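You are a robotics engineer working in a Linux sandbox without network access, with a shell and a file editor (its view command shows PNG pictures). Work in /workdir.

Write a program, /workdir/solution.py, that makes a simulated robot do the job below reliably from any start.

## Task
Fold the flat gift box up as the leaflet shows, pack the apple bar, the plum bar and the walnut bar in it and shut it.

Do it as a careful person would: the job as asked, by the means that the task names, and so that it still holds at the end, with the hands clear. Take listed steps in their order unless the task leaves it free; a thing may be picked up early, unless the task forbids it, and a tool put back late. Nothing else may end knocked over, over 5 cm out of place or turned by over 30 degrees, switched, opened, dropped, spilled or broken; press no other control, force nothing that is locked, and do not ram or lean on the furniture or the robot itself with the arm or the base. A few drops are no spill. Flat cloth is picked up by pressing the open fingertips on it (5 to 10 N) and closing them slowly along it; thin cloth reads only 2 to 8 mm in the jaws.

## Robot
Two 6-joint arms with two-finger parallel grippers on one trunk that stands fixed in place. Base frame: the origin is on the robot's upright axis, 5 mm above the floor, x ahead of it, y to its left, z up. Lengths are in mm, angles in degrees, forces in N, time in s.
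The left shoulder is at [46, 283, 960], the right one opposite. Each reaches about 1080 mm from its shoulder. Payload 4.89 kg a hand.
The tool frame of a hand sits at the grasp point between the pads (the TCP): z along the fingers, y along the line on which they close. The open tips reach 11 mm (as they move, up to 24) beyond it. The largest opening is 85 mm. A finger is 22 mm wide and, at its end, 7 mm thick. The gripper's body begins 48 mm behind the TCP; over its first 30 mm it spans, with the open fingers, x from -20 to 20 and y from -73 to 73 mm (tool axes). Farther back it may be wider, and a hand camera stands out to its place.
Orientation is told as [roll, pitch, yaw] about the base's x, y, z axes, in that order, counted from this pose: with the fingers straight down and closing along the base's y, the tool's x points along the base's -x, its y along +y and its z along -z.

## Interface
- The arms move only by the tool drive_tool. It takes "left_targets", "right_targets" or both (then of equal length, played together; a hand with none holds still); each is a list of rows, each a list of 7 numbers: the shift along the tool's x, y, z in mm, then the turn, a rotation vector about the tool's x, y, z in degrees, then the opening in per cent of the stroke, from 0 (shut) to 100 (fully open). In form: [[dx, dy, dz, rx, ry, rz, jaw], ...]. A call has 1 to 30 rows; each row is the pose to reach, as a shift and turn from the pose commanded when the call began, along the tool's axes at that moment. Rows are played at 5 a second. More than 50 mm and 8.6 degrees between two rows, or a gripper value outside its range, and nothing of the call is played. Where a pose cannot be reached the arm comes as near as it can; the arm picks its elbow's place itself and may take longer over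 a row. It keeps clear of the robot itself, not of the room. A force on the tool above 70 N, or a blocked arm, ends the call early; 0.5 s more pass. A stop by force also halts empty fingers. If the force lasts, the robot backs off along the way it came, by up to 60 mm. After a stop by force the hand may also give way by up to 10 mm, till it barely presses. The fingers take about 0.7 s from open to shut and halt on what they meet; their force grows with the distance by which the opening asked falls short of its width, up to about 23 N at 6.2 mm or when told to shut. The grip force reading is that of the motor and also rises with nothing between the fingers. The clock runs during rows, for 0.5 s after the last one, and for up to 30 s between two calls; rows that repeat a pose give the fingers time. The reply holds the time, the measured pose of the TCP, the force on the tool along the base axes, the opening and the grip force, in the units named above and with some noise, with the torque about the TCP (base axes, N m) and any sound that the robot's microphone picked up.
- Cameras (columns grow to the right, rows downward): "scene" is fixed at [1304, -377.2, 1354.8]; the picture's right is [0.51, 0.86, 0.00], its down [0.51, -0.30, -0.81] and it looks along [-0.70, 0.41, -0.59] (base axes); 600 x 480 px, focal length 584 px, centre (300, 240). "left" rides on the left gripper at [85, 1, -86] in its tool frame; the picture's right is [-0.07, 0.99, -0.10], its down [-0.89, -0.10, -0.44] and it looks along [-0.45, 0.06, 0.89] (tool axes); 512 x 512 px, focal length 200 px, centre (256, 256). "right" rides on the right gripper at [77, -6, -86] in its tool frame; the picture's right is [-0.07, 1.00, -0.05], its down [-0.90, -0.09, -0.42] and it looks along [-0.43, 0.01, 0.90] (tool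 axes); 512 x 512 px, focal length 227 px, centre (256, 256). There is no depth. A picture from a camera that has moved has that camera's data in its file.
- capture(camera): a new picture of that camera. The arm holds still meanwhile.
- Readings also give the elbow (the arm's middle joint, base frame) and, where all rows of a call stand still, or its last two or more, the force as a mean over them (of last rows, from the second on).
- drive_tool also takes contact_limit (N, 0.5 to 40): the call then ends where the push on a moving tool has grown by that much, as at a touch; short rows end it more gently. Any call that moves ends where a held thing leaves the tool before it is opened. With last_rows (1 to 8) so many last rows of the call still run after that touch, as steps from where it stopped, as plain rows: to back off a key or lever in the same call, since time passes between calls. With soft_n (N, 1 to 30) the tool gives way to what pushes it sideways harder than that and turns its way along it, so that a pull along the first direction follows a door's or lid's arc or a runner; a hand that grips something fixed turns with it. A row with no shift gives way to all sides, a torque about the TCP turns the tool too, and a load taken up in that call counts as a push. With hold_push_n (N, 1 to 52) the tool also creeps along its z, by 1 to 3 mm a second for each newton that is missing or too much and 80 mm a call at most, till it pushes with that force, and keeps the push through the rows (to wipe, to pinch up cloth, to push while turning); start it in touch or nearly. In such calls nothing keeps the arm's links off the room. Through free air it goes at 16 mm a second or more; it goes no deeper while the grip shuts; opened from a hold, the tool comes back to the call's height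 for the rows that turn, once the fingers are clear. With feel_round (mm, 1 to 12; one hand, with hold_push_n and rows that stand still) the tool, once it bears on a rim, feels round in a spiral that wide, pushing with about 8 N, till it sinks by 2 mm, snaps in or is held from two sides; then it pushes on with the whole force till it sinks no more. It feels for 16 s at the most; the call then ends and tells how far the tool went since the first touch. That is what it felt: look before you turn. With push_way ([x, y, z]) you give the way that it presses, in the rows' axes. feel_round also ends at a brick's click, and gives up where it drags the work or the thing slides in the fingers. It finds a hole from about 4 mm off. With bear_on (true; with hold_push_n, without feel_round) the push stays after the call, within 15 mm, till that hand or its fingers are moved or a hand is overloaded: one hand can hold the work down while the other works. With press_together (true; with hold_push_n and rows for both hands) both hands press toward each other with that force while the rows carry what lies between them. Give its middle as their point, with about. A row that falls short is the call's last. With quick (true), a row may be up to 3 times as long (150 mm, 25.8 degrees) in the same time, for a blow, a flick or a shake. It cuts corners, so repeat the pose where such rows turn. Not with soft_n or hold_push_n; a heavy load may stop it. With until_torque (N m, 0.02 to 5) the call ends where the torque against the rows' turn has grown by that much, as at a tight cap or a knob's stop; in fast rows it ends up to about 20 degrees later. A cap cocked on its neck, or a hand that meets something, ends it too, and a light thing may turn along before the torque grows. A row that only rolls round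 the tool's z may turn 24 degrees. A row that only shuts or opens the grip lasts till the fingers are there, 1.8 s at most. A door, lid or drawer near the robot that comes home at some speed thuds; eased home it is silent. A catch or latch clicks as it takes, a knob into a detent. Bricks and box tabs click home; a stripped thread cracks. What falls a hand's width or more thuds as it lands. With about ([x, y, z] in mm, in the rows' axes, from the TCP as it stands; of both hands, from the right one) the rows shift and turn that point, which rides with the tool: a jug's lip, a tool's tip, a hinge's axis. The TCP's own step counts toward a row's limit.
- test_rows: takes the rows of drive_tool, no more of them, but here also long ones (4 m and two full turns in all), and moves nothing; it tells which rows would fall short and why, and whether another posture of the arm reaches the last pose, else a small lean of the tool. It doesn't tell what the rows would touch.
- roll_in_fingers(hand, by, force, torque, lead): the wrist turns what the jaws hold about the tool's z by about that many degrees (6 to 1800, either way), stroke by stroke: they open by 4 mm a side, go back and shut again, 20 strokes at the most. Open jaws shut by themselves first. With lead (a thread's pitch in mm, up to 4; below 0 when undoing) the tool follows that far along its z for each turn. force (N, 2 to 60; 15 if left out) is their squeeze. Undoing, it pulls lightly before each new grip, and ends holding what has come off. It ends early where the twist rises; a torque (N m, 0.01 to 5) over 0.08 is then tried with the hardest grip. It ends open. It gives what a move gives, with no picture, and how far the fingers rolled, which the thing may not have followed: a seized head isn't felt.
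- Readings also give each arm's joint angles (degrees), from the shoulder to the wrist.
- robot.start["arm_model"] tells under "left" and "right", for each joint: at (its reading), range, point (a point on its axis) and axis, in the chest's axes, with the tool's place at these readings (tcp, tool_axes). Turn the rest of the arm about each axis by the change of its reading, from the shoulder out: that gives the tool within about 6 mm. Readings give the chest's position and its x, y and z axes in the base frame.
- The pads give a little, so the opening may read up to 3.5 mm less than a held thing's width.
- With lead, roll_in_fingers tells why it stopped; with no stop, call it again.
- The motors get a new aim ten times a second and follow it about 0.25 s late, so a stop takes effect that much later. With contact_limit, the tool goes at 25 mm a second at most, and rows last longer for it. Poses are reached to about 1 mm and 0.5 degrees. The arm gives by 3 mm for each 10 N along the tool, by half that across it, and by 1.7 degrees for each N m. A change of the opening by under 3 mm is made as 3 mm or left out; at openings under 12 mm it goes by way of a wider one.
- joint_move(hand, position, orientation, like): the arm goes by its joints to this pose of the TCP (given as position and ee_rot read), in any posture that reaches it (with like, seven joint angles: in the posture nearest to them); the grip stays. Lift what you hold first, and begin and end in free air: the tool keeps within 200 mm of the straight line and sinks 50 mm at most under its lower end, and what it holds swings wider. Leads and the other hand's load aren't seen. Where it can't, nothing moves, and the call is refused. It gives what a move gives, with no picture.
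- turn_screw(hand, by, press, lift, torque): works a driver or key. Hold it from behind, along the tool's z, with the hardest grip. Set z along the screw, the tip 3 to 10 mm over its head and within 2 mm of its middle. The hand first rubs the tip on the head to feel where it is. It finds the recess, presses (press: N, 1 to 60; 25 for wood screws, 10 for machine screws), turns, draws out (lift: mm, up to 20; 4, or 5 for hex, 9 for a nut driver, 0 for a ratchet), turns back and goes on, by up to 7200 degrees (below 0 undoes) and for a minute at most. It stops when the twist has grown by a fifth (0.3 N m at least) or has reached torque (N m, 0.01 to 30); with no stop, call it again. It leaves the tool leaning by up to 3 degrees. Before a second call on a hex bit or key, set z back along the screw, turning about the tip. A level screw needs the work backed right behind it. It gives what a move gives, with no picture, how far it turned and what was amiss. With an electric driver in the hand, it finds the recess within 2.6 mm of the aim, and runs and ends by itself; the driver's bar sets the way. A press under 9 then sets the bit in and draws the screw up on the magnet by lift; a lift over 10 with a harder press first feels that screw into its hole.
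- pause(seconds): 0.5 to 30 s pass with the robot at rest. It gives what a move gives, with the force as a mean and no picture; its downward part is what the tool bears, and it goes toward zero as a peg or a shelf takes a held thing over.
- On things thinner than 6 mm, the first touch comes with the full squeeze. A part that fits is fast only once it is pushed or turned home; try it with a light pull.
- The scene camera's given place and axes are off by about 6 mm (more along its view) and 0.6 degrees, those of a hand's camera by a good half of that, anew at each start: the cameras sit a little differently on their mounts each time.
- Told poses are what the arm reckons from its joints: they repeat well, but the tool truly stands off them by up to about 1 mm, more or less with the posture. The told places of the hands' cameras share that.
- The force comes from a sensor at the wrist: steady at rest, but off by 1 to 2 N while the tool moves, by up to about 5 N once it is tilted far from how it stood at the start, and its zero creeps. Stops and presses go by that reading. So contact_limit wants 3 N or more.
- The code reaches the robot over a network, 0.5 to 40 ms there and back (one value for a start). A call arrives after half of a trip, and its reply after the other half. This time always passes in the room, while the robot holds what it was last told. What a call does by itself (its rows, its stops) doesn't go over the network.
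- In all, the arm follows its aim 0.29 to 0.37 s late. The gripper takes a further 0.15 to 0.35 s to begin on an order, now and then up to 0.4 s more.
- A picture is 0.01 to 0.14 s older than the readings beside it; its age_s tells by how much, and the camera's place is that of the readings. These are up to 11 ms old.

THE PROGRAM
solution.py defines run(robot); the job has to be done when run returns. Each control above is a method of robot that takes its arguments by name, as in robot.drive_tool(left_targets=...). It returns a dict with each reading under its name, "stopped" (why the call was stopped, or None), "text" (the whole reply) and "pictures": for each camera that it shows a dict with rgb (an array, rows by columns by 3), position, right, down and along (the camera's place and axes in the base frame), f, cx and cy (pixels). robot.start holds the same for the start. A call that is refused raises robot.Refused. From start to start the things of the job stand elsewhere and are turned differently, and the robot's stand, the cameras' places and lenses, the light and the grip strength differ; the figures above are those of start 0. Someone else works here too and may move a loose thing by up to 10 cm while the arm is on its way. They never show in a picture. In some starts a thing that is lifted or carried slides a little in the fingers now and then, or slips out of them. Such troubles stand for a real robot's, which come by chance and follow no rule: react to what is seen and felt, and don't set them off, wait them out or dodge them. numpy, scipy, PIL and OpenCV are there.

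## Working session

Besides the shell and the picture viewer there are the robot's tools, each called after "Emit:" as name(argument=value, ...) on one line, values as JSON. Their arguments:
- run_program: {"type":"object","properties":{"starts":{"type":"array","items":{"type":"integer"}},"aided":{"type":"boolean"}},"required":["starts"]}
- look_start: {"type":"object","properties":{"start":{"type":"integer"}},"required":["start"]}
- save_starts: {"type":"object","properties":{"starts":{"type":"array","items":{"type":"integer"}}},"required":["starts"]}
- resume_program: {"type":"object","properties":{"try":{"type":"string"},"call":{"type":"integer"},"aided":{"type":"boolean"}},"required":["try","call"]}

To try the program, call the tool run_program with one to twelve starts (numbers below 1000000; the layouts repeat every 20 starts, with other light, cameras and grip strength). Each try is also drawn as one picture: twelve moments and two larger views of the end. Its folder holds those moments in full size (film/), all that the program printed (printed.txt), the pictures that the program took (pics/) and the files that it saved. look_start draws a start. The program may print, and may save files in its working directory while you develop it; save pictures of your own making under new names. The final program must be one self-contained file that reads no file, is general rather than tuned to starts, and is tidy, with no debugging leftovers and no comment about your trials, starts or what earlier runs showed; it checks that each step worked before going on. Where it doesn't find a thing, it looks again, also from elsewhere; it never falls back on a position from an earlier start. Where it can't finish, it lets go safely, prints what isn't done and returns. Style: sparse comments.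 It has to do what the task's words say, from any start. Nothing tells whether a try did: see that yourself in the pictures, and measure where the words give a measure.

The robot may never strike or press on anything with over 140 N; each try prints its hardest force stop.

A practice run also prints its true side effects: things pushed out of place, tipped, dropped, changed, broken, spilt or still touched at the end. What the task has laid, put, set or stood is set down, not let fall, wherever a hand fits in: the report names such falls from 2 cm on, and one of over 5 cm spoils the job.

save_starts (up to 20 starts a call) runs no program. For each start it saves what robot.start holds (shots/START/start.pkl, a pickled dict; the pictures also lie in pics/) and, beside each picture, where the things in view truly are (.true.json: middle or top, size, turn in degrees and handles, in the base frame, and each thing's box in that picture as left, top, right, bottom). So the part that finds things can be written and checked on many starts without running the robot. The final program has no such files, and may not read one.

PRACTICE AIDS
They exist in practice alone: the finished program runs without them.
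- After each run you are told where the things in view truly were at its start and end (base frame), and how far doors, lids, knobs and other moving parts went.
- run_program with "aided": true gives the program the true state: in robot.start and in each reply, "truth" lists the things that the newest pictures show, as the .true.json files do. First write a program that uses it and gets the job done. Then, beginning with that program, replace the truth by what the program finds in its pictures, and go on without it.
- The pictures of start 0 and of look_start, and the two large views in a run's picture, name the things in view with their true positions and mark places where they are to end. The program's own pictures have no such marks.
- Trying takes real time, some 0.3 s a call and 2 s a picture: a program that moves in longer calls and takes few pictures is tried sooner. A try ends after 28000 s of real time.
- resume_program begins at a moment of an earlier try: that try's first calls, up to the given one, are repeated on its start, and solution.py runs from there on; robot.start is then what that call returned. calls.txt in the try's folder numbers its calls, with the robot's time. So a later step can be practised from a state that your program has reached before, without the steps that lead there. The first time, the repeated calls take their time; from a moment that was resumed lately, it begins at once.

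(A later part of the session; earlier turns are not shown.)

Emit:
run_program(starts=[200,201,202,203,204,205,206,207,208,209,210,211])

```text
start 200: the program ran to its end; ended at 637 s after 382 calls; force stops 0; side effects: none; picture: runs/066_start200/film.png
truly, at the start (base frame, mm): flat gift box middle [617.0, -68.0, 737.0], turned -83.0 degrees; apple bar middle [508.0, 120.0, 743.0], turned 124.0 degrees; flat gift box inside top [618.0, -68.0, 738.0], turned -83.0 degrees; plum bar middle [918.0, 180.0, 743.0], turned -153.0 degrees; walnut bar middle [662.0, 180.0, 743.0], turned -14.0 degrees; leaflet middle [653.0, 361.0, 868.0], turned 11.0 degrees; flat gift box right front ear middle [517.0, -186.0, 737.0], turned to -0.0 degrees (shut 90.0, open 0.0); flat gift box front wall middle [507.0, -81.0, 737.0], turned to -0.0 degrees (shut 90.0, open 0.0); flat gift box wall top middle [480.0, -84.0, 737.0], turned to -0.0 degrees (shut 90.0, open 0.0); flat gift box right side middle [629.0, -173.0, 737.0], turned to 0.0 degrees (shut 90.0, open 0.0); flat gift box inner wall middle [453.0, -87.0, 737.0], turned to 0.0 degrees (shut 90.0, open 0.0); flat gift box left back ear middle [714.0, 49.0, 737.0], turned to 0.0 degrees (shut 90.0, open 0.0); flat gift box left front ear middle [493.0, 24.0, 737.0], turned to -0.0 degrees (shut 90.0, open 0.0); flat gift box left lid wing middle [824.0, 52.0, 737.0], turned to 0.0 degrees (shut 90.0, open 0.0); flat gift box left side middle [605.0, 37.0, 737.0], turned to 0.0 degrees (shut 90.0, open 0.0); flat gift box right back ear middle [738.0, -160.0, 737.0], turned to 0.0 degrees (shut 90.0, open 0.0)
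truly, at the end (base frame, mm): leaflet middle [653.0, 361.0, 868.0], turned 11.0 degrees
truly, parts that move: flat gift box right front ear turns from 90 (shut) to 0 (open) degrees: -0 at the start, -61.3 to 153.2 on the way, 89.6 at the end; flat gift box front wall turns from 90 (shut) to 0 (open) degrees: -0 at the start, -0 to 90.6 on the way, 89.4 at the end; flat gift box wall top turns from 90 (shut) to 0 (open) degrees: -0 at the start, -0 to 93.4 on the way, 92 at the end; flat gift box right side turns from 90 (shut) to 0 (open) degrees: 0 at the start, 0 to 155.5 on the way, 90.2 at the end; flat gift box inner wall turns from 90 (shut) to 0 (open) degrees: 0 at the start, 0 to 127.8 on the way, 87.2 at the end; flat gift box left back ear turns from 90 (shut) to 0 (open) degrees: 0 at the start, -59.6 to 162.1 on the way, 92.4 at the end; flat gift box left front ear turns from 90 (shut) to 0 (open) degrees: -0 at the start, -59.6 to 154.7 on the way, 89.6 at the end; flat gift box left lid wing turns from 90 (shut) to 0 (open) degrees: 0 at the start, 0 to 140 on the way, 88 at the end

start 201: the program ran to its end; ended at 652 s after 377 calls; force stops 0; side effects: none; picture: runs/066_start201/film.png
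truly, at the start (base frame, mm): flat gift box middle [708.0, -16.0, 749.0], turned -73.0 degrees; apple bar middle [531.0, 221.0, 757.0], turned 157.0 degrees; flat gift box inside top [710.0, -16.0, 751.0], turned -73.0 degrees; plum bar middle [721.0, 227.0, 757.0], turned -8.0 degrees; walnut bar middle [433.0, 154.0, 757.0], turned -158.0 degrees; leaflet middle [575.0, 405.0, 881.0], turned 8.0 degrees; flat gift box right front ear middle [632.0, -150.0, 749.0], turned to -0.0 degrees (shut 90.0, open 0.0); flat gift box inner wall middle [550.0, -65.0, 749.0], turned to 0.0 degrees (shut 90.0, open 0.0); flat gift box wall top middle [576.0, -57.0, 749.0], turned to -0.0 degrees (shut 90.0, open 0.0); flat gift box front wall middle [602.0, -49.0, 749.0], turned to -0.0 degrees (shut 90.0, open 0.0); flat gift box right side middle [739.0, -117.0, 749.0], turned to 0.0 degrees (shut 90.0, open 0.0); flat gift box left front ear middle [570.0, 52.0, 749.0], turned to -0.0 degrees (shut 90.0, open 0.0); flat gift box left side middle [677.0, 85.0, 749.0], turned to 0.0 degrees (shut 90.0, open 0.0); flat gift box right back ear middle [845.0, -84.0, 749.0], turned to 0.0 degrees (shut 90.0, open 0.0); flat gift box back wall middle [814.0, 16.0, 749.0], turned to -0.0 degrees (shut 90.0, open 0.0); flat gift box left back ear middle [782.0, 117.0, 749.0], turned to 0.0 degrees (shut 90.0, open 0.0)
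truly, at the end (base frame, mm): leaflet middle [575.0, 405.0, 881.0], turned 8.0 degrees
truly, parts that move: flat gift box right front ear turns from 90 (shut) to 0 (open) degrees: -0 at the start, -53.7 to 153.4 on the way, 89.6 at the end; flat gift box inner wall turns from 90 (shut) to 0 (open) degrees: 0 at the start, 0 to 127.5 on the way, 88.7 at the end; flat gift box wall top turns from 90 (shut) to 0 (open) degrees: -0 at the start, -0 to 91.8 on the way, 90.4 at the end; flat gift box front wall turns from 90 (shut) to 0 (open) degrees: -0 at the start, -0 to 90.6 on the way, 89.4 at the end; flat gift box right side turns from 90 (shut) to 0 (open) degrees: 0 at the start, 0 to 153.2 on the way, 90.3 at the end; flat gift box left front ear turns from 90 (shut) to 0 (open) degrees: -0 at the start, -57.7 to 152.7 on the way, 89.6 at the end; flat gift box left side turns from 90 (shut) to 0 (open) degrees: 0 at the start, 0 to 154.4 on the way, 89.3 at the end; flat gift box right back ear turns from 90 (shut) to 0 (open) degrees: 0 at the start, -53.6 to 161.6 on the way, 91.2 at the end

start 202: the program ran to its end; ended at 697 s after 415 calls; force stops 0; side effects: none; picture: runs/066_start202/film.png
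truly, at the start (base frame, mm): flat gift box middle [625.0, -230.0, 751.0], turned 85.0 degrees; apple bar middle [457.0, -8.0, 759.0], turned 15.0 degrees; flat gift box inside top [623.0, -229.0, 753.0], turned 85.0 degrees; plum bar middle [604.0, -49.0, 759.0], turned -26.0 degrees; walnut bar middle [853.0, -88.0, 759.0], turned -36.0 degrees; leaflet middle [658.0, 130.0, 882.0], turned -14.0 degrees; flat gift box left back ear middle [506.0, -325.0, 751.0], turned to 0.0 degrees (shut 90.0, open 0.0); flat gift box left side middle [616.0, -335.0, 751.0], turned to 0.0 degrees (shut 90.0, open 0.0); flat gift box right back ear middle [524.0, -115.0, 751.0], turned to 0.0 degrees (shut 90.0, open 0.0); flat gift box right side middle [634.0, -124.0, 751.0], turned to 0.0 degrees (shut 90.0, open 0.0); flat gift box left lid wing middle [398.0, -306.0, 751.0], turned to 0.0 degrees (shut 90.0, open 0.0); flat gift box right lid wing middle [414.0, -116.0, 751.0], turned to 0.0 degrees (shut 90.0, open 0.0); flat gift box left front ear middle [728.0, -344.0, 751.0], turned to -0.0 degrees (shut 90.0, open 0.0); flat gift box back wall middle [514.0, -220.0, 751.0], turned to -0.0 degrees (shut 90.0, open 0.0); flat gift box right front ear middle [746.0, -134.0, 751.0], turned to -0.0 degrees (shut 90.0, open 0.0); flat gift box lid middle [409.0, -211.0, 751.0], turned to 0.0 degrees (shut 90.0, open 0.0)
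truly, at the end (base frame, mm): flat gift box left lid wing middle [550.0, -308.0, 780.0], turned to 87.8 degrees (shut 90.0, open 0.0); flat gift box left side middle [551.0, -312.0, 775.0], turned to 90.1 degrees (shut 90.0, open 0.0); flat gift box lid middle [565.0, -232.0, 799.0], turned to 90.2 degrees (shut 90.0, open 0.0); flat gift box back wall middle [486.0, -213.0, 775.0], turned to 90.2 degrees (shut 90.0, open 0.0); flat gift box wall top middle [651.0, -252.0, 799.0], turned to 92.5 degrees (shut 90.0, open 0.0); flat gift box lid flap middle [644.0, -250.0, 779.0], turned to 90.0 degrees (shut 90.0, open 0.0); leaflet middle [658.0, 130.0, 882.0], turned -14.0 degrees; flat gift box inner wall middle [647.0, -251.0, 775.0], turned to 86.7 degrees (shut 90.0, open 0.0); flat gift box front wall middle [654.0, -253.0, 775.0], turned to 89.4 degrees (shut 90.0, open 0.0)
truly, parts that move: flat gift box left back ear turns from 90 (shut) to 0 (open) degrees: 0 at the start, -61.1 to 161.4 on the way, 90.9 at the end; flat gift box left side turns from 90 (shut) to 0 (open) degrees: 0 at the start, 0 to 155.4 on the way, 90.1 at the end; flat gift box right back ear turns from 90 (shut) to 0 (open) degrees: 0 at the start, -51.6 to 161.2 on the way, 90.1 at the end; flat gift box right side turns from 90 (shut) to 0 (open) degrees: 0 at the start, 0 to 152.7 on the way, 89.9 at the end; flat gift box left lid wing turns from 90 (shut) to 0 (open) degrees: 0 at the start, 0 to 141.5 on the way, 87.8 at the end; flat gift box right lid wing turns from 90 (shut) to 0 (open) degrees: 0 at the start, 0 to 142.5 on the way, 87.8 at the end; flat gift box left front ear turns from 90 (shut) to 0 (open) degrees: -0 at the start, -61.2 to 154.3 on the way, 89.6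 at the end; flat gift box back wall turns from 90 (shut) to 0 (open) degrees: -0 at the start, -0.5 to 90.5 on the way, 90.2 at the end

start 203: the program ran to its end; ended at 652 s after 366 calls; force stops 0; side effects: none; picture: runs/066_start203/film.png
truly, at the start (base frame, mm): flat gift box middle [510.0, -74.0, 742.0], turned -153.0 degrees; apple bar middle [639.0, 59.0, 749.0], turned 119.0 degrees; flat gift box inside top [511.0, -76.0, 744.0], turned -153.0 degrees; plum bar middle [526.0, 163.0, 749.0], turned 148.0 degrees; walnut bar middle [720.0, -5.0, 749.0], turned -109.0 degrees; flat gift box lid middle [608.0, -267.0, 742.0], turned to 0.0 degrees (shut 90.0, open 0.0); flat gift box back wall middle [561.0, -173.0, 742.0], turned to -0.0 degrees (shut 90.0, open 0.0); leaflet middle [709.0, 237.0, 874.0], turned -27.0 degrees; flat gift box right lid wing middle [524.0, -313.0, 742.0], turned to 0.0 degrees (shut 90.0, open 0.0); flat gift box right back ear middle [466.0, -220.0, 742.0], turned to 0.0 degrees (shut 90.0, open 0.0); flat gift box left lid wing middle [695.0, -227.0, 742.0], turned to 0.0 degrees (shut 90.0, open 0.0); flat gift box left back ear middle [654.0, -125.0, 742.0], turned to 0.0 degrees (shut 90.0, open 0.0); flat gift box lid flap middle [654.0, -357.0, 742.0], turned to 0.0 degrees (shut 90.0, open 0.0); flat gift box left front ear middle [554.0, 74.0, 742.0], turned to -0.0 degrees (shut 90.0, open 0.0); flat gift box inner wall middle [436.0, 73.0, 742.0], turned to 0.0 degrees (shut 90.0, open 0.0); flat gift box right side middle [416.0, -122.0, 742.0], turned to 0.0 degrees (shut 90.0, open 0.0)
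truly, at the end (base frame, mm): flat gift box inside top [514.0, -70.0, 744.0], turned -124.0 degrees; leaflet middle [709.0, 237.0, 874.0], turned -27.0 degrees
truly, parts that move: flat gift box lid turns from 90 (shut) to 0 (open) degrees: 0 at the start, -1.3 to 90.2 on the way, 90.2 at the end; flat gift box back wall turns from 90 (shut) to 0 (open) degrees: -0 at the start, -0.4 to 90.5 on the way, 90.1 at the end; flat gift box right lid wing turns from 90 (shut) to 0 (open) degrees: 0 at the start, 0 to 143.6 on the way, 87.9 at the end; flat gift box right back ear turns from 90 (shut) to 0 (open) degrees: 0 at the start, -59.3 to 162.6 on the way, 90.1 at the end; flat gift box left lid wing turns from 90 (shut) to 0 (open) degrees: 0 at the start, 0 to 139.6 on the way, 87.8 at the end; flat gift box left back ear turns from 90 (shut) to 0 (open) degrees: 0 at the start, -50.3 to 160.3 on the way, 90.5 at the end; flat gift box lid flap turns from 90 (shut) to 0 (open) degrees: 0 at the start, 0 to 138.3 on the way, 90 at the end; flat gift box left front ear turns from 90 (shut) to 0 (open) degrees: -0 at the start, -50.4 to 151.8 on the way, 89.6 at the end

start 204: the program ran to its end; ended at 666 s after 398 calls; force stops 0; side effects: none; picture: runs/066_start204/film.png
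truly, at the start (base frame, mm): flat gift box middle [680.0, -235.0, 746.0], turned -89.0 degrees; apple bar middle [536.0, -10.0, 754.0], turned 57.0 degrees; flat gift box inside top [682.0, -234.0, 748.0], turned -89.0 degrees; plum bar middle [915.0, -20.0, 754.0], turned 91.0 degrees; walnut bar middle [814.0, -30.0, 754.0], turned 76.0 degrees; leaflet middle [654.0, 181.0, 878.0], turned -14.0 degrees; flat gift box right front ear middle [570.0, -343.0, 746.0], turned to -0.0 degrees (shut 90.0, open 0.0); flat gift box right side middle [682.0, -340.0, 746.0], turned to 0.0 degrees (shut 90.0, open 0.0); flat gift box front wall middle [569.0, -237.0, 746.0], turned to -0.0 degrees (shut 90.0, open 0.0); flat gift box wall top middle [542.0, -238.0, 746.0], turned to -0.0 degrees (shut 90.0, open 0.0); flat gift box inner wall middle [515.0, -238.0, 746.0], turned to 0.0 degrees (shut 90.0, open 0.0); flat gift box left side middle [678.0, -129.0, 746.0], turned to 0.0 degrees (shut 90.0, open 0.0); flat gift box left front ear middle [565.0, -132.0, 746.0], turned to -0.0 degrees (shut 90.0, open 0.0); flat gift box right back ear middle [792.0, -338.0, 746.0], turned to 0.0 degrees (shut 90.0, open 0.0); flat gift box left back ear middle [788.0, -127.0, 746.0], turned to 0.0 degrees (shut 90.0, open 0.0); flat gift box back wall middle [791.0, -232.0, 746.0], turned to -0.0 degrees (shut 90.0, open 0.0)
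truly, at the end (base frame, mm): flat gift box right lid wing middle [513.0, -297.0, 776.0], turned to 87.8 degrees (shut 90.0, open 0.0); flat gift box right side middle [511.0, -300.0, 771.0], turned to 89.6 degrees (shut 90.0, open 0.0); flat gift box wall top middle [445.0, -204.0, 794.0], turned to 90.8 degrees (shut 90.0, open 0.0); flat gift box lid middle [532.0, -221.0, 794.0], turned to 90.0 degrees (shut 90.0, open 0.0); leaflet middle [654.0, 181.0, 878.0], turned -14.0 degrees; flat gift box lid flap middle [452.0, -205.0, 775.0], turned to 90.2 degrees (shut 90.0, open 0.0); flat gift box inner wall middle [449.0, -204.0, 771.0], turned to 88.4 degrees (shut 90.0, open 0.0); flat gift box front wall middle [442.0, -203.0, 771.0], turned to 89.4 degrees (shut 90.0, open 0.0); flat gift box back wall middle [612.0, -237.0, 771.0], turned to 90.2 degrees (shut 90.0, open 0.0)
truly, parts that move: flat gift box right front ear turns from 90 (shut) to 0 (open) degrees: -0 at the start, -60.6 to 153.4 on the way, 89.6 at the end; flat gift box right side turns from 90 (shut) to 0 (open) degrees: 0 at the start, 0 to 155.3 on the way, 89.6 at the end; flat gift box front wall turns from 90 (shut) to 0 (open) degrees: -0 at the start, -0 to 90.6 on the way, 89.4 at the end; flat gift box wall top turns from 90 (shut) to 0 (open) degrees: -0 at the start, -0 to 92.3 on the way, 90.8 at the end; flat gift box inner wall turns from 90 (shut) to 0 (open) degrees: 0 at the start, 0 to 127.5 on the way, 88.4 at the end; flat gift box left side turns from 90 (shut) to 0 (open) degrees: 0 at the start, 0 to 154.4 on the way, 90 at the end; flat gift box left front ear turns from 90 (shut) to 0 (open) degrees: -0 at the start, -57.6 to 152.8 on the way, 89.6 at the end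; flat gift box right back ear turns from 90 (shut) to 0 (open) degrees: 0 at the start, -60.6 to 162.3 on the way, 90.2 at the end

start 205: the program ran to its end; ended at 712 s after 425 calls; force stops 0; side effects: none; picture: runs/066_start205/film.png
truly, at the start (base frame, mm): flat gift box middle [480.0, -259.0, 747.0], turned -80.0 degrees; apple bar middle [624.0, -68.0, 754.0], turned -10.0 degrees; flat gift box inside top [482.0, -259.0, 749.0], turned -80.0 degrees; plum bar middle [366.0, 36.0, 754.0], turned -46.0 degrees; walnut bar middle [751.0, -66.0, 754.0], turned 123.0 degrees; leaflet middle [630.0, 150.0, 878.0], turned -8.0 degrees; flat gift box right side middle [498.0, -363.0, 747.0], turned to 0.0 degrees (shut 90.0, open 0.0); flat gift box right front ear middle [387.0, -382.0, 747.0], turned to -0.0 degrees (shut 90.0, open 0.0); flat gift box left back ear middle [571.0, -137.0, 747.0], turned to 0.0 degrees (shut 90.0, open 0.0); flat gift box right back ear middle [607.0, -344.0, 747.0], turned to 0.0 degrees (shut 90.0, open 0.0); flat gift box left lid wing middle [681.0, -128.0, 747.0], turned to 0.0 degrees (shut 90.0, open 0.0); flat gift box front wall middle [371.0, -278.0, 747.0], turned to -0.0 degrees (shut 90.0, open 0.0); flat gift box left side middle [463.0, -155.0, 747.0], turned to 0.0 degrees (shut 90.0, open 0.0); flat gift box wall top middle [344.0, -282.0, 747.0], turned to -0.0 degrees (shut 90.0, open 0.0); flat gift box back wall middle [590.0, -240.0, 747.0], turned to -0.0 degrees (shut 90.0, open 0.0); flat gift box inner wall middle [318.0, -287.0, 747.0], turned to 0.0 degrees (shut 90.0, open 0.0)
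truly, at the end (base frame, mm): flat gift box right lid wing middle [488.0, -342.0, 776.0], turned to 87.8 degrees (shut 90.0, open 0.0); flat gift box right side middle [485.0, -345.0, 771.0], turned to 89.9 degrees (shut 90.0, open 0.0); flat gift box lid middle [515.0, -269.0, 794.0], turned to 90.4 degrees (shut 90.0, open 0.0); flat gift box wall top middle [431.0, -242.0, 795.0], turned to 92.3 degrees (shut 90.0, open 0.0); flat gift box lid flap middle [438.0, -244.0, 774.0], turned to 89.8 degrees (shut 90.0, open 0.0); flat gift box inner wall middle [435.0, -243.0, 771.0], turned to 86.9 degrees (shut 90.0, open 0.0); flat gift box front wall middle [428.0, -241.0, 771.0], turned to 89.4 degrees (shut 90.0, open 0.0); flat gift box back wall middle [593.0, -294.0, 771.0], turned to 90.1 degrees (shut 90.0, open 0.0); leaflet middle [630.0, 150.0, 878.0], turned -8.0 degrees; flat gift box left lid wing middle [536.0, -194.0, 776.0], turned to 87.9 degrees (shut 90.0, open 0.0); flat gift box left side middle [536.0, -190.0, 771.0], turned to 90.1 degrees (shut 90.0, open 0.0)
truly, parts that move: flat gift box right side turns from 90 (shut) to 0 (open) degrees: 0 at the start, 0 to 154.8 on the way, 89.9 at the end; flat gift box right front ear turns from 90 (shut) to 0 (open) degrees: -0 at the start, -58.9 to 153 on the way, 89.6 at the end; flat gift box left back ear turns from 90 (shut) to 0 (open) degrees: 0 at the start, -61 to 162.3 on the way, 91.7 at the end; flat gift box right back ear turns from 90 (shut) to 0 (open) degrees: 0 at the start, -58.9 to 161.4 on the way, 91.1 at the end; flat gift box left lid wing turns from 90 (shut) to 0 (open) degrees: 0 at the start, 0 to 144.4 on the way, 87.9 at the end; flat gift box front wall turns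 from 90 (shut) to 0 (open) degrees: -0 at the start, -0 to 90.6 on the way, 89.4 at the end; flat gift box left side turns from 90 (shut) to 0 (open) degrees: 0 at the start, 0 to 155.4 on the way, 90.1 at the end; flat gift box wall top turns from 90 (shut) to 0 (open) degrees: -0 at the start, -0 to 93.8 on the way, 92.3 at the end

start 206: the program ran to its end; ended at 695 s after 412 calls; force stops 0; side effects: none; picture: runs/066_start206/film.png
truly, at the start (base frame, mm): flat gift box middle [668.0, -134.0, 737.0], turned 68.0 degrees; apple bar middle [897.0, -22.0, 744.0], turned -99.0 degrees; flat gift box inside top [666.0, -133.0, 738.0], turned 68.0 degrees; plum bar middle [528.0, 188.0, 744.0], turned -37.0 degrees; walnut bar middle [678.0, 126.0, 744.0], turned -175.0 degrees; flat gift box left side middle [628.0, -231.0, 737.0], turned to 0.0 degrees (shut 90.0, open 0.0); flat gift box left front ear middle [732.0, -274.0, 737.0], turned to -0.0 degrees (shut 90.0, open 0.0); flat gift box front wall middle [770.0, -176.0, 737.0], turned to -0.0 degrees (shut 90.0, open 0.0); flat gift box left back ear middle [526.0, -189.0, 737.0], turned to 0.0 degrees (shut 90.0, open 0.0); flat gift box wall top middle [796.0, -186.0, 737.0], turned to -0.0 degrees (shut 90.0, open 0.0); flat gift box inner wall middle [821.0, -196.0, 737.0], turned to 0.0 degrees (shut 90.0, open 0.0); leaflet middle [793.0, 275.0, 868.0], turned -32.0 degrees; flat gift box back wall middle [565.0, -92.0, 737.0], turned to -0.0 degrees (shut 90.0, open 0.0); flat gift box right side middle [708.0, -36.0, 737.0], turned to 0.0 degrees (shut 90.0, open 0.0); flat gift box right front ear middle [812.0, -78.0, 737.0], turned to -0.0 degrees (shut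 90.0, open 0.0); flat gift box left lid wing middle [429.0, -139.0, 737.0], turned to 0.0 degrees (shut 90.0, open 0.0)
truly, at the end (base frame, mm): 
truly, parts that move: flat gift box left side turns from 90 (shut) to 0 (open) degrees: 0 at the start, 0 to 156.1 on the way, 90 at the end; flat gift box left front ear turns from 90 (shut) to 0 (open) degrees: -0 at the start, -63.3 to 154 on the way, 89.6 at the end; flat gift box front wall turns from 90 (shut) to 0 (open) degrees: -0 at the start, -0 to 90.7 on the way, 89.4 at the end; flat gift box left back ear turns from 90 (shut) to 0 (open) degrees: 0 at the start, -63.3 to 159.8 on the way, 90.2 at the end; flat gift box wall top turns from 90 (shut) to 0 (open) degrees: -0 at the start, -0.1 to 93.6 on the way, 92.2 at the end; flat gift box inner wall turns from 90 (shut) to 0 (open) degrees: 0 at the start, 0 to 127 on the way, 87 at the end; flat gift box back wall turns from 90 (shut) to 0 (open) degrees: -0 at the start, -0.6 to 90.5 on the way, 89.9 at the end; flat gift box right side turns from 90 (shut) to 0 (open) degrees: 0 at the start, 0 to 153.1 on the way, 90.4 at the end

start 207: the program ran to its end; ended at 708 s after 420 calls; force stops 0; side effects: none; picture: runs/066_start207/film.png
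truly, at the start (base frame, mm): flat gift box middle [564.0, -34.0, 741.0], turned -103.0 degrees; apple bar middle [587.0, 174.0, 748.0], turned 2.0 degrees; flat gift box inside top [566.0, -34.0, 742.0], turned -103.0 degrees; plum bar middle [746.0, 202.0, 748.0], turned -117.0 degrees; walnut bar middle [494.0, 213.0, 748.0], turned 25.0 degrees; leaflet middle [554.0, 384.0, 872.0], turned 13.0 degrees; flat gift box right back ear middle [648.0, -161.0, 741.0], turned to 0.0 degrees (shut 90.0, open 0.0); flat gift box back wall middle [672.0, -58.0, 741.0], turned to -0.0 degrees (shut 90.0, open 0.0); flat gift box right side middle [541.0, -137.0, 741.0], turned to 0.0 degrees (shut 90.0, open 0.0); flat gift box right lid wing middle [757.0, -175.0, 741.0], turned to 0.0 degrees (shut 90.0, open 0.0); flat gift box lid middle [775.0, -81.0, 741.0], turned to 0.0 degrees (shut 90.0, open 0.0); flat gift box left back ear middle [695.0, 45.0, 741.0], turned to 0.0 degrees (shut 90.0, open 0.0); flat gift box left side middle [587.0, 69.0, 741.0], turned to 0.0 degrees (shut 90.0, open 0.0); flat gift box right front ear middle [431.0, -112.0, 741.0], turned to -0.0 degrees (shut 90.0, open 0.0); flat gift box front wall middle [456.0, -9.0, 741.0], turned to -0.0 degrees (shut 90.0, open 0.0); flat gift box left lid wing middle [799.0, 11.0, 741.0], turned to 0.0 degrees (shut 90.0, open 0.0)
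truly, at the end (base frame, mm): flat gift box inside top [528.0, -71.0, 742.0], turned -93.0 degrees; leaflet middle [554.0, 384.0, 872.0], turned 13.0 degrees
truly, parts that move: flat gift box right back ear turns from 90 (shut) to 0 (open) degrees: 0 at the start, -59.7 to 162 on the way, 92.6 at the end; flat gift box back wall turns from 90 (shut) to 0 (open) degrees: -0 at the start, -0.1 to 90.6 on the way, 90.4 at the end; flat gift box right side turns from 90 (shut) to 0 (open) degrees: 0 at the start, 0 to 155 on the way, 90.1 at the end; flat gift box right lid wing turns from 90 (shut) to 0 (open) degrees: 0 at the start, 0 to 141.8 on the way, 87.8 at the end; flat gift box lid turns from 90 (shut) to 0 (open) degrees: 0 at the start, -1.2 to 90 on the way, 90 at the end; flat gift box left back ear turns from 90 (shut) to 0 (open) degrees: 0 at the start, -59.1 to 161 on the way, 90.9 at the end; flat gift box left side turns from 90 (shut) to 0 (open) degrees: 0 at the start, 0 to 154.8 on the way, 90.2 at the end; flat gift box right front ear turns from 90 (shut) to 0 (open) degrees: -0 at the start, -59.8 to 152.4 on the way, 89.6 at the end

start 208: the program ran to its end; ended at 669 s after 414 calls; force stops 0; side effects: none; picture: runs/066_start208/film.png
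truly, at the start (base frame, mm): flat gift box middle [423.0, -217.0, 748.0], turned -105.0 degrees; apple bar middle [453.0, 5.0, 756.0], turned 150.0 degrees; flat gift box inside top [425.0, -217.0, 750.0], turned -105.0 degrees; plum bar middle [786.0, -59.0, 756.0], turned 142.0 degrees; walnut bar middle [618.0, -29.0, 756.0], turned -169.0 degrees; leaflet middle [599.0, 165.0, 879.0], turned -16.0 degrees; flat gift box right back ear middle [502.0, -347.0, 748.0], turned to 0.0 degrees (shut 90.0, open 0.0); flat gift box right lid wing middle [610.0, -366.0, 748.0], turned to 0.0 degrees (shut 90.0, open 0.0); flat gift box right side middle [396.0, -319.0, 748.0], turned to 0.0 degrees (shut 90.0, open 0.0); flat gift box back wall middle [530.0, -246.0, 748.0], turned to -0.0 degrees (shut 90.0, open 0.0); flat gift box lid middle [632.0, -273.0, 748.0], turned to 0.0 degrees (shut 90.0, open 0.0); flat gift box right front ear middle [287.0, -290.0, 748.0], turned to -0.0 degrees (shut 90.0, open 0.0); flat gift box lid flap middle [730.0, -299.0, 748.0], turned to 0.0 degrees (shut 90.0, open 0.0); flat gift box left back ear middle [557.0, -144.0, 748.0], turned to 0.0 degrees (shut 90.0, open 0.0); flat gift box left lid wing middle [660.0, -181.0, 748.0], turned to 0.0 degrees (shut 90.0, open 0.0); flat gift box front wall middle [316.0, -188.0, 748.0], turned to -0.0 degrees (shut 90.0, open 0.0)
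truly, at the end (base frame, mm): flat gift box right lid wing middle [474.0, -272.0, 777.0], turned to 88.0 degrees (shut 90.0, open 0.0); flat gift box right side middle [472.0, -275.0, 772.0], turned to 90.6 degrees (shut 90.0, open 0.0); leaflet middle [599.0, 165.0, 879.0], turned -16.0 degrees; flat gift box lid middle [496.0, -198.0, 796.0], turned to 90.6 degrees (shut 90.0, open 0.0); flat gift box wall top middle [411.0, -176.0, 796.0], turned to 92.2 degrees (shut 90.0, open 0.0); flat gift box back wall middle [576.0, -218.0, 772.0], turned to 89.9 degrees (shut 90.0, open 0.0); flat gift box lid flap middle [418.0, -178.0, 775.0], turned to 89.5 degrees (shut 90.0, open 0.0); flat gift box inner wall middle [414.0, -177.0, 772.0], turned to 87.0 degrees (shut 90.0, open 0.0); flat gift box front wall middle [407.0, -175.0, 772.0], turned to 89.4 degrees (shut 90.0, open 0.0)
truly, parts that move: flat gift box right back ear turns from 90 (shut) to 0 (open) degrees: 0 at the start, -64.8 to 161.8 on the way, 90.9 at the end; flat gift box right lid wing turns from 90 (shut) to 0 (open) degrees: 0 at the start, 0 to 146.4 on the way, 88 at the end; flat gift box right side turns from 90 (shut) to 0 (open) degrees: 0 at the start, 0 to 156.6 on the way, 90.6 at the end; flat gift box back wall turns from 90 (shut) to 0 (open) degrees: -0 at the start, -0.7 to 90.6 on the way, 89.9 at the end; flat gift box lid turns from 90 (shut) to 0 (open) degrees: 0 at the start, -1.3 to 90.6 on the way, 90.6 at the end; flat gift box right front ear turns from 90 (shut) to 0 (open) degrees: -0 at the start, -64.8 to 151.4 on the way, 89.6 at the end; flat gift box lid flap turns from 90 (shut) to 0 (open) degrees: 0 at the start, 0 to 140.2 on the way, 89.5 at the end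; flat gift box left back ear turns from 90 (shut) to 0 (open) degrees: 0 at the start, -52.4 to 161.2 on the way, 91.8 at the end

start 209: the program ran to its end; ended at 648 s after 382 calls; force stops 0; side effects: none; picture: runs/066_start209/film.png
truly, at the start (base frame, mm): flat gift box middle [658.0, -171.0, 743.0], turned -89.0 degrees; apple bar middle [549.0, 22.0, 750.0], turned -61.0 degrees; flat gift box inside top [660.0, -171.0, 745.0], turned -89.0 degrees; plum bar middle [652.0, 35.0, 750.0], turned 92.0 degrees; walnut bar middle [883.0, 18.0, 750.0], turned -104.0 degrees; leaflet middle [701.0, 211.0, 874.0], turned -2.0 degrees; flat gift box right front ear middle [548.0, -279.0, 743.0], turned to -0.0 degrees (shut 90.0, open 0.0); flat gift box inner wall middle [493.0, -175.0, 743.0], turned to 0.0 degrees (shut 90.0, open 0.0); flat gift box wall top middle [520.0, -175.0, 743.0], turned to -0.0 degrees (shut 90.0, open 0.0); flat gift box front wall middle [547.0, -174.0, 743.0], turned to -0.0 degrees (shut 90.0, open 0.0); flat gift box right side middle [661.0, -277.0, 743.0], turned to 0.0 degrees (shut 90.0, open 0.0); flat gift box left front ear middle [543.0, -68.0, 743.0], turned to -0.0 degrees (shut 90.0, open 0.0); flat gift box left side middle [655.0, -66.0, 743.0], turned to 0.0 degrees (shut 90.0, open 0.0); flat gift box right back ear middle [771.0, -274.0, 743.0], turned to 0.0 degrees (shut 90.0, open 0.0); flat gift box back wall middle [769.0, -168.0, 743.0], turned to -0.0 degrees (shut 90.0, open 0.0); flat gift box left back ear middle [766.0, -63.0, 743.0], turned to 0.0 degrees (shut 90.0, open 0.0)
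truly, at the end (base frame, mm): flat gift box right lid wing middle [544.0, -273.0, 772.0], turned to 87.8 degrees (shut 90.0, open 0.0); flat gift box right side middle [541.0, -276.0, 767.0], turned to 89.9 degrees (shut 90.0, open 0.0); flat gift box wall top middle [477.0, -179.0, 791.0], turned to 92.1 degrees (shut 90.0, open 0.0); leaflet middle [701.0, 211.0, 874.0], turned -2.0 degrees; flat gift box lid middle [563.0, -197.0, 791.0], turned to 89.9 degrees (shut 90.0, open 0.0); flat gift box lid flap middle [484.0, -180.0, 771.0], turned to 90.3 degrees (shut 90.0, open 0.0); flat gift box inner wall middle [481.0, -180.0, 767.0], turned to 87.0 degrees (shut 90.0, open 0.0); flat gift box front wall middle [474.0, -178.0, 767.0], turned to 89.4 degrees (shut 90.0, open 0.0)
truly, parts that move: flat gift box right front ear turns from 90 (shut) to 0 (open) degrees: -0 at the start, -63 to 153.7 on the way, 89.6 at the end; flat gift box inner wall turns from 90 (shut) to 0 (open) degrees: 0 at the start, 0 to 126.4 on the way, 87 at the end; flat gift box wall top turns from 90 (shut) to 0 (open) degrees: -0 at the start, -0.4 to 93.7 on the way, 92.1 at the end; flat gift box front wall turns from 90 (shut) to 0 (open) degrees: -0 at the start, -0 to 90.6 on the way, 89.4 at the end; flat gift box right side turns from 90 (shut) to 0 (open) degrees: 0 at the start, 0 to 156 on the way, 89.9 at the end; flat gift box left front ear turns from 90 (shut) to 0 (open) degrees: -0 at the start, -56.5 to 152.4 on the way, 89.6 at the end; flat gift box left side turns from 90 (shut) to 0 (open) degrees: 0 at the start, 0 to 154 on the way, 89.8 at the end; flat gift box right back ear turns from 90 (shut) to 0 (open) degrees: 0 at the start, -62.9 to 162.1 on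 the way, 91.5 at the end

start 210: the program ran to its end; ended at 658 s after 384 calls; force stops 0; side effects: none; picture: runs/066_start210/film.png
truly, at the start (base frame, mm): flat gift box middle [672.0, -142.0, 737.0], turned -50.0 degrees; apple bar middle [774.0, 172.0, 744.0], turned -2.0 degrees; flat gift box inside top [673.0, -141.0, 739.0], turned -50.0 degrees; plum bar middle [671.0, 85.0, 744.0], turned 11.0 degrees; walnut bar middle [463.0, 65.0, 744.0], turned -169.0 degrees; leaflet middle [612.0, 298.0, 869.0], turned 11.0 degrees; flat gift box wall top middle [566.0, -232.0, 737.0], turned to -0.0 degrees (shut 90.0, open 0.0); flat gift box front wall middle [587.0, -214.0, 737.0], turned to -0.0 degrees (shut 90.0, open 0.0); flat gift box inner wall middle [546.0, -249.0, 737.0], turned to 0.0 degrees (shut 90.0, open 0.0); flat gift box left front ear middle [518.0, -135.0, 737.0], turned to -0.0 degrees (shut 90.0, open 0.0); flat gift box left lid wing middle [777.0, 73.0, 737.0], turned to 0.0 degrees (shut 90.0, open 0.0); flat gift box right front ear middle [655.0, -295.0, 737.0], turned to -0.0 degrees (shut 90.0, open 0.0); flat gift box left side middle [603.0, -62.0, 737.0], turned to 0.0 degrees (shut 90.0, open 0.0); flat gift box right side middle [740.0, -222.0, 737.0], turned to 0.0 degrees (shut 90.0, open 0.0); flat gift box left back ear middle [687.0, 10.0, 737.0], turned to 0.0 degrees (shut 90.0, open 0.0); flat gift box lid flap middle [913.0, 64.0, 737.0], turned to 0.0 degrees (shut 90.0, open 0.0)
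truly, at the end (base frame, mm): leaflet middle [612.0, 298.0, 869.0], turned 11.0 degrees; flat gift box wall top middle [447.0, -212.0, 785.0], turned to 92.3 degrees (shut 90.0, open 0.0); flat gift box front wall middle [444.0, -214.0, 762.0], turned to 89.4 degrees (shut 90.0, open 0.0); flat gift box lid flap middle [453.0, -209.0, 763.0], turned to 89.8 degrees (shut 90.0, open 0.0); flat gift box inner wall middle [450.0, -211.0, 762.0], turned to 86.9 degrees (shut 90.0, open 0.0); flat gift box right lid wing middle [559.0, -236.0, 765.0], turned to 87.9 degrees (shut 90.0, open 0.0); flat gift box right side middle [560.0, -240.0, 762.0], turned to 90.2 degrees (shut 90.0, open 0.0); flat gift box lid middle [523.0, -168.0, 784.0], turned to 90.5 degrees (shut 90.0, open 0.0)
truly, parts that move: flat gift box wall top turns from 90 (shut) to 0 (open) degrees: -0 at the start, -0 to 93.8 on the way, 92.3 at the end; flat gift box front wall turns from 90 (shut) to 0 (open) degrees: -0 at the start, -0 to 90.6 on the way, 89.4 at the end; flat gift box inner wall turns from 90 (shut) to 0 (open) degrees: 0 at the start, 0 to 127 on the way, 86.9 at the end; flat gift box left front ear turns from 90 (shut) to 0 (open) degrees: -0 at the start, -62.4 to 154.6 on the way, 89.6 at the end; flat gift box left lid wing turns from 90 (shut) to 0 (open) degrees: 0 at the start, 0 to 145.6 on the way, 87.8 at the end; flat gift box right front ear turns from 90 (shut) to 0 (open) degrees: -0 at the start, -52.6 to 152.9 on the way, 89.6 at the end; flat gift box left side turns from 90 (shut) to 0 (open) degrees: 0 at the start, 0 to 155.8 on the way, 89.9 at the end; flat gift box right side turns from 90 (shut) to 0 (open) degrees: 0 at the start, 0 to 152.9 on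 the way, 90.2 at the end

start 211: the program ran to its end; ended at 735 s after 434 calls; force stops 0; side effects: none; picture: runs/066_start211/film.png
truly, at the start (base frame, mm): flat gift box middle [548.0, -312.0, 738.0], turned -100.0 degrees; apple bar middle [699.0, -55.0, 745.0], turned -141.0 degrees; flat gift box inside top [549.0, -313.0, 740.0], turned -100.0 degrees; plum bar middle [512.0, -19.0, 745.0], turned 166.0 degrees; walnut bar middle [909.0, -127.0, 745.0], turned 55.0 degrees; flat gift box right back ear middle [639.0, -435.0, 738.0], turned to 0.0 degrees (shut 90.0, open 0.0); leaflet middle [672.0, 117.0, 869.0], turned -8.0 degrees; flat gift box back wall middle [657.0, -331.0, 738.0], turned to -0.0 degrees (shut 90.0, open 0.0); flat gift box right lid wing middle [748.0, -444.0, 738.0], turned to 0.0 degrees (shut 90.0, open 0.0); flat gift box right side middle [530.0, -417.0, 738.0], turned to 0.0 degrees (shut 90.0, open 0.0); flat gift box lid middle [761.0, -349.0, 738.0], turned to 0.0 degrees (shut 90.0, open 0.0); flat gift box left back ear middle [674.0, -227.0, 738.0], turned to 0.0 degrees (shut 90.0, open 0.0); flat gift box right front ear middle [419.0, -397.0, 738.0], turned to -0.0 degrees (shut 90.0, open 0.0); flat gift box left lid wing middle [780.0, -255.0, 738.0], turned to 0.0 degrees (shut 90.0, open 0.0); flat gift box lid flap middle [860.0, -366.0, 738.0], turned to 0.0 degrees (shut 90.0, open 0.0); flat gift box left side middle [566.0, -208.0, 738.0], turned to 0.0 degrees (shut 90.0, open 0.0)
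truly, at the end (base frame, mm): flat gift box right lid wing middle [482.0, -368.0, 767.0], turned to 87.8 degrees (shut 90.0, open 0.0); flat gift box right side middle [479.0, -371.0, 762.0], turned to 89.9 degrees (shut 90.0, open 0.0); flat gift box lid middle [514.0, -296.0, 786.0], turned to 90.0 degrees (shut 90.0, open 0.0); flat gift box wall top middle [432.0, -264.0, 786.0], turned to 92.2 degrees (shut 90.0, open 0.0); flat gift box lid flap middle [438.0, -267.0, 766.0], turned to 90.2 degrees (shut 90.0, open 0.0); flat gift box inner wall middle [435.0, -266.0, 762.0], turned to 87.0 degrees (shut 90.0, open 0.0); flat gift box front wall middle [429.0, -263.0, 762.0], turned to 89.4 degrees (shut 90.0, open 0.0); flat gift box back wall middle [590.0, -326.0, 762.0], turned to 90.3 degrees (shut 90.0, open 0.0); flat gift box left lid wing middle [539.0, -223.0, 767.0], turned to 87.8 degrees (shut 90.0, open 0.0); flat gift box left side middle [539.0, -219.0, 762.0], turned to 89.8 degrees (shut 90.0, open 0.0)
truly, parts that move: flat gift box right back ear turns from 90 (shut) to 0 (open) degrees: 0 at the start, -58.8 to 162.3 on the way, 91.6 at the end; flat gift box back wall turns from 90 (shut) to 0 (open) degrees: -0 at the start, -0.4 to 90.6 on the way, 90.3 at the end; flat gift box right lid wing turns from 90 (shut) to 0 (open) degrees: 0 at the start, 0 to 138.3 on the way, 87.8 at the end; flat gift box right side turns from 90 (shut) to 0 (open) degrees: 0 at the start, 0 to 154.7 on the way, 89.9 at the end; flat gift box lid turns from 90 (shut) to 0 (open) degrees: 0 at the start, -1.2 to 90 on the way, 90 at the end; flat gift box left back ear turns from 90 (shut) to 0 (open) degrees: 0 at the start, -51.1 to 161.4 on the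 way, 91.1 at the end; flat gift box right front ear turns from 90 (shut) to 0 (open) degrees: -0 at the start, -58.8 to 154.6 on the way, 89.6 at the end; flat gift box left lid wing turns from 90 (shut) to 0 (open) degrees: 0 at the start, 0 to 145.6 on the way, 87.8 at the end
```

```bash
cd /workdir; cmp solution.py runs/066_start200/solution.py && echo same; for d in runs/066_*; do echo "$d printed: $(wc -c < $d/printed.txt) $(cat $d/printed.txt | head -3)"; done; ls runs/066_start200 runs/066_start200/film; ls runs/066_start200/pics | grep png | tail -40 | tr '\n' ' '; tail -5 runs/066_start200/calls.txt
```

```text
same
runs/066_start200 printed: 0 
runs/066_start201 printed: 0 
runs/066_start202 printed: 0 
runs/066_start203 printed: 0 
runs/066_start204 printed: 0 
runs/066_start205 printed: 0 
runs/066_start206 printed: 0 
runs/066_start207 printed: 0 
runs/066_start208 printed: 0 
runs/066_start209 printed: 0 
runs/066_start210 printed: 0 
runs/066_start211 printed: 0 
runs/066_start200:
calls.txt
film
film.png
pics
printed.txt
solution.py

runs/066_start200/film:
00_0s.png
01_46s.png
02_78s.png
03_128s.png
04_170s.png
05_237s.png
06_302s.png
07_404s.png
08_443s.png
09_503s.png
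10_562s.png
11_637s.png
278_left.png 279_right.png 284_left.png 285_right.png 293_left.png 294_right.png 295_scene.png 296_left.png 297_right.png 298_scene.png 302_left.png 307_right.png 312_right.png 313_scene.png 319_right.png 324_right.png 325_scene.png 328_left.png 333_left.png 334_scene.png 340_left.png 345_left.png 346_scene.png 349_right.png 354_right.png 355_scene.png 361_right.png 363_left.png 364_right.png 365_scene.png 368_left.png 369_right.png 386_left.png 387_right.png 396_left.png 397_right.png 398_scene.png 412_left.png 413_right.png 414_scene.png 378 627.1 s drive_tool
379 628.5 s drive_tool
380 629.7 s drive_tool
381 633.6 s drive_tool
382 637.0 s drive_tool
```

View /workdir/runs/066_start200/film.png

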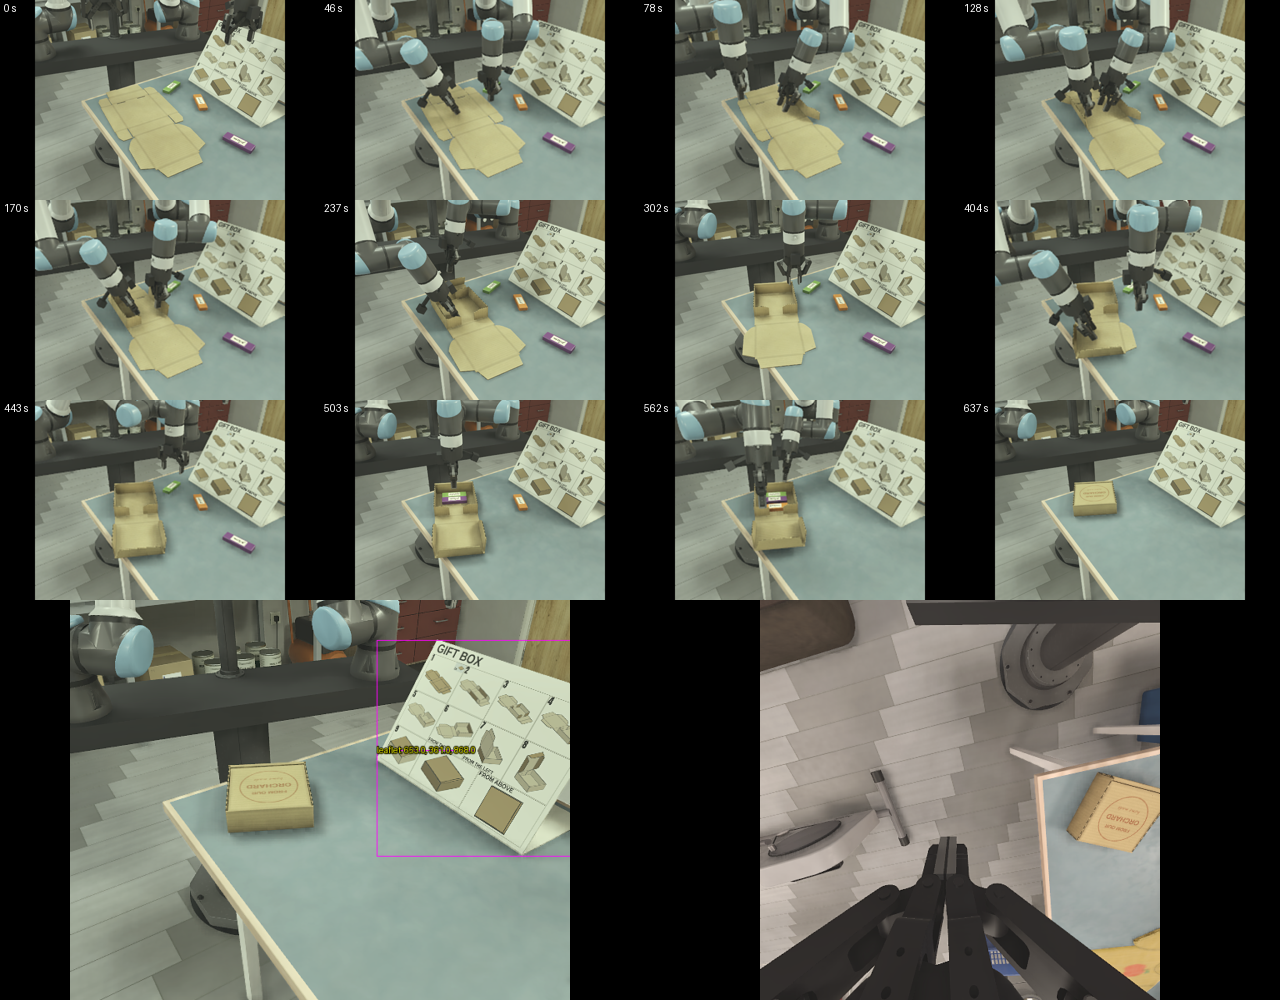

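```bash
cd /workdir; cat > dev/ends.py <<'E'
import sys, glob, os, re
from PIL import Image, ImageDraw
n=sys.argv[1]; ds=sorted(glob.glob(f'/workdir/runs/{n}_*'))
A=Image.new('RGB',(4*400,((len(ds)+3)//4)*320)); B=Image.new('RGB',(4*360,((len(ds)+3)//4)*300))
for i,d in enumerate(ds):
    im=Image.open(sorted(glob.glob(d+'/film/*.png'))[-1]).convert('RGB'); w,h=im.size
    im=im.crop((int(w*.08),int(h*.15),int(w*.78),int(h*.85))).resize((400,320),Image.LANCZOS); ImageDraw.Draw(im).text((4,4),d[-3:],fill='red'); A.paste(im,(i%4*400,i//4*320))
    P=sorted(glob.glob(d+'/pics/*.png')); num=[int(os.path.basename(p)[:3]) for p in P]
    lone=[p for p,k in zip(P,num) if k-1 not in num and k+1 not in num]
    im=Image.open(lone[-1]).convert('RGB').crop((76,40,436,340)); ImageDraw.Draw(im).text((4,4),d[-3:],fill='red'); B.paste(im,(i%4*360,i//4*300))
A.save(f'/tmp/ends_{n}.png'); B.save(f'/tmp/packed_{n}.png')
E
python3 dev/ends.py 066
```

```text
(no output)
```

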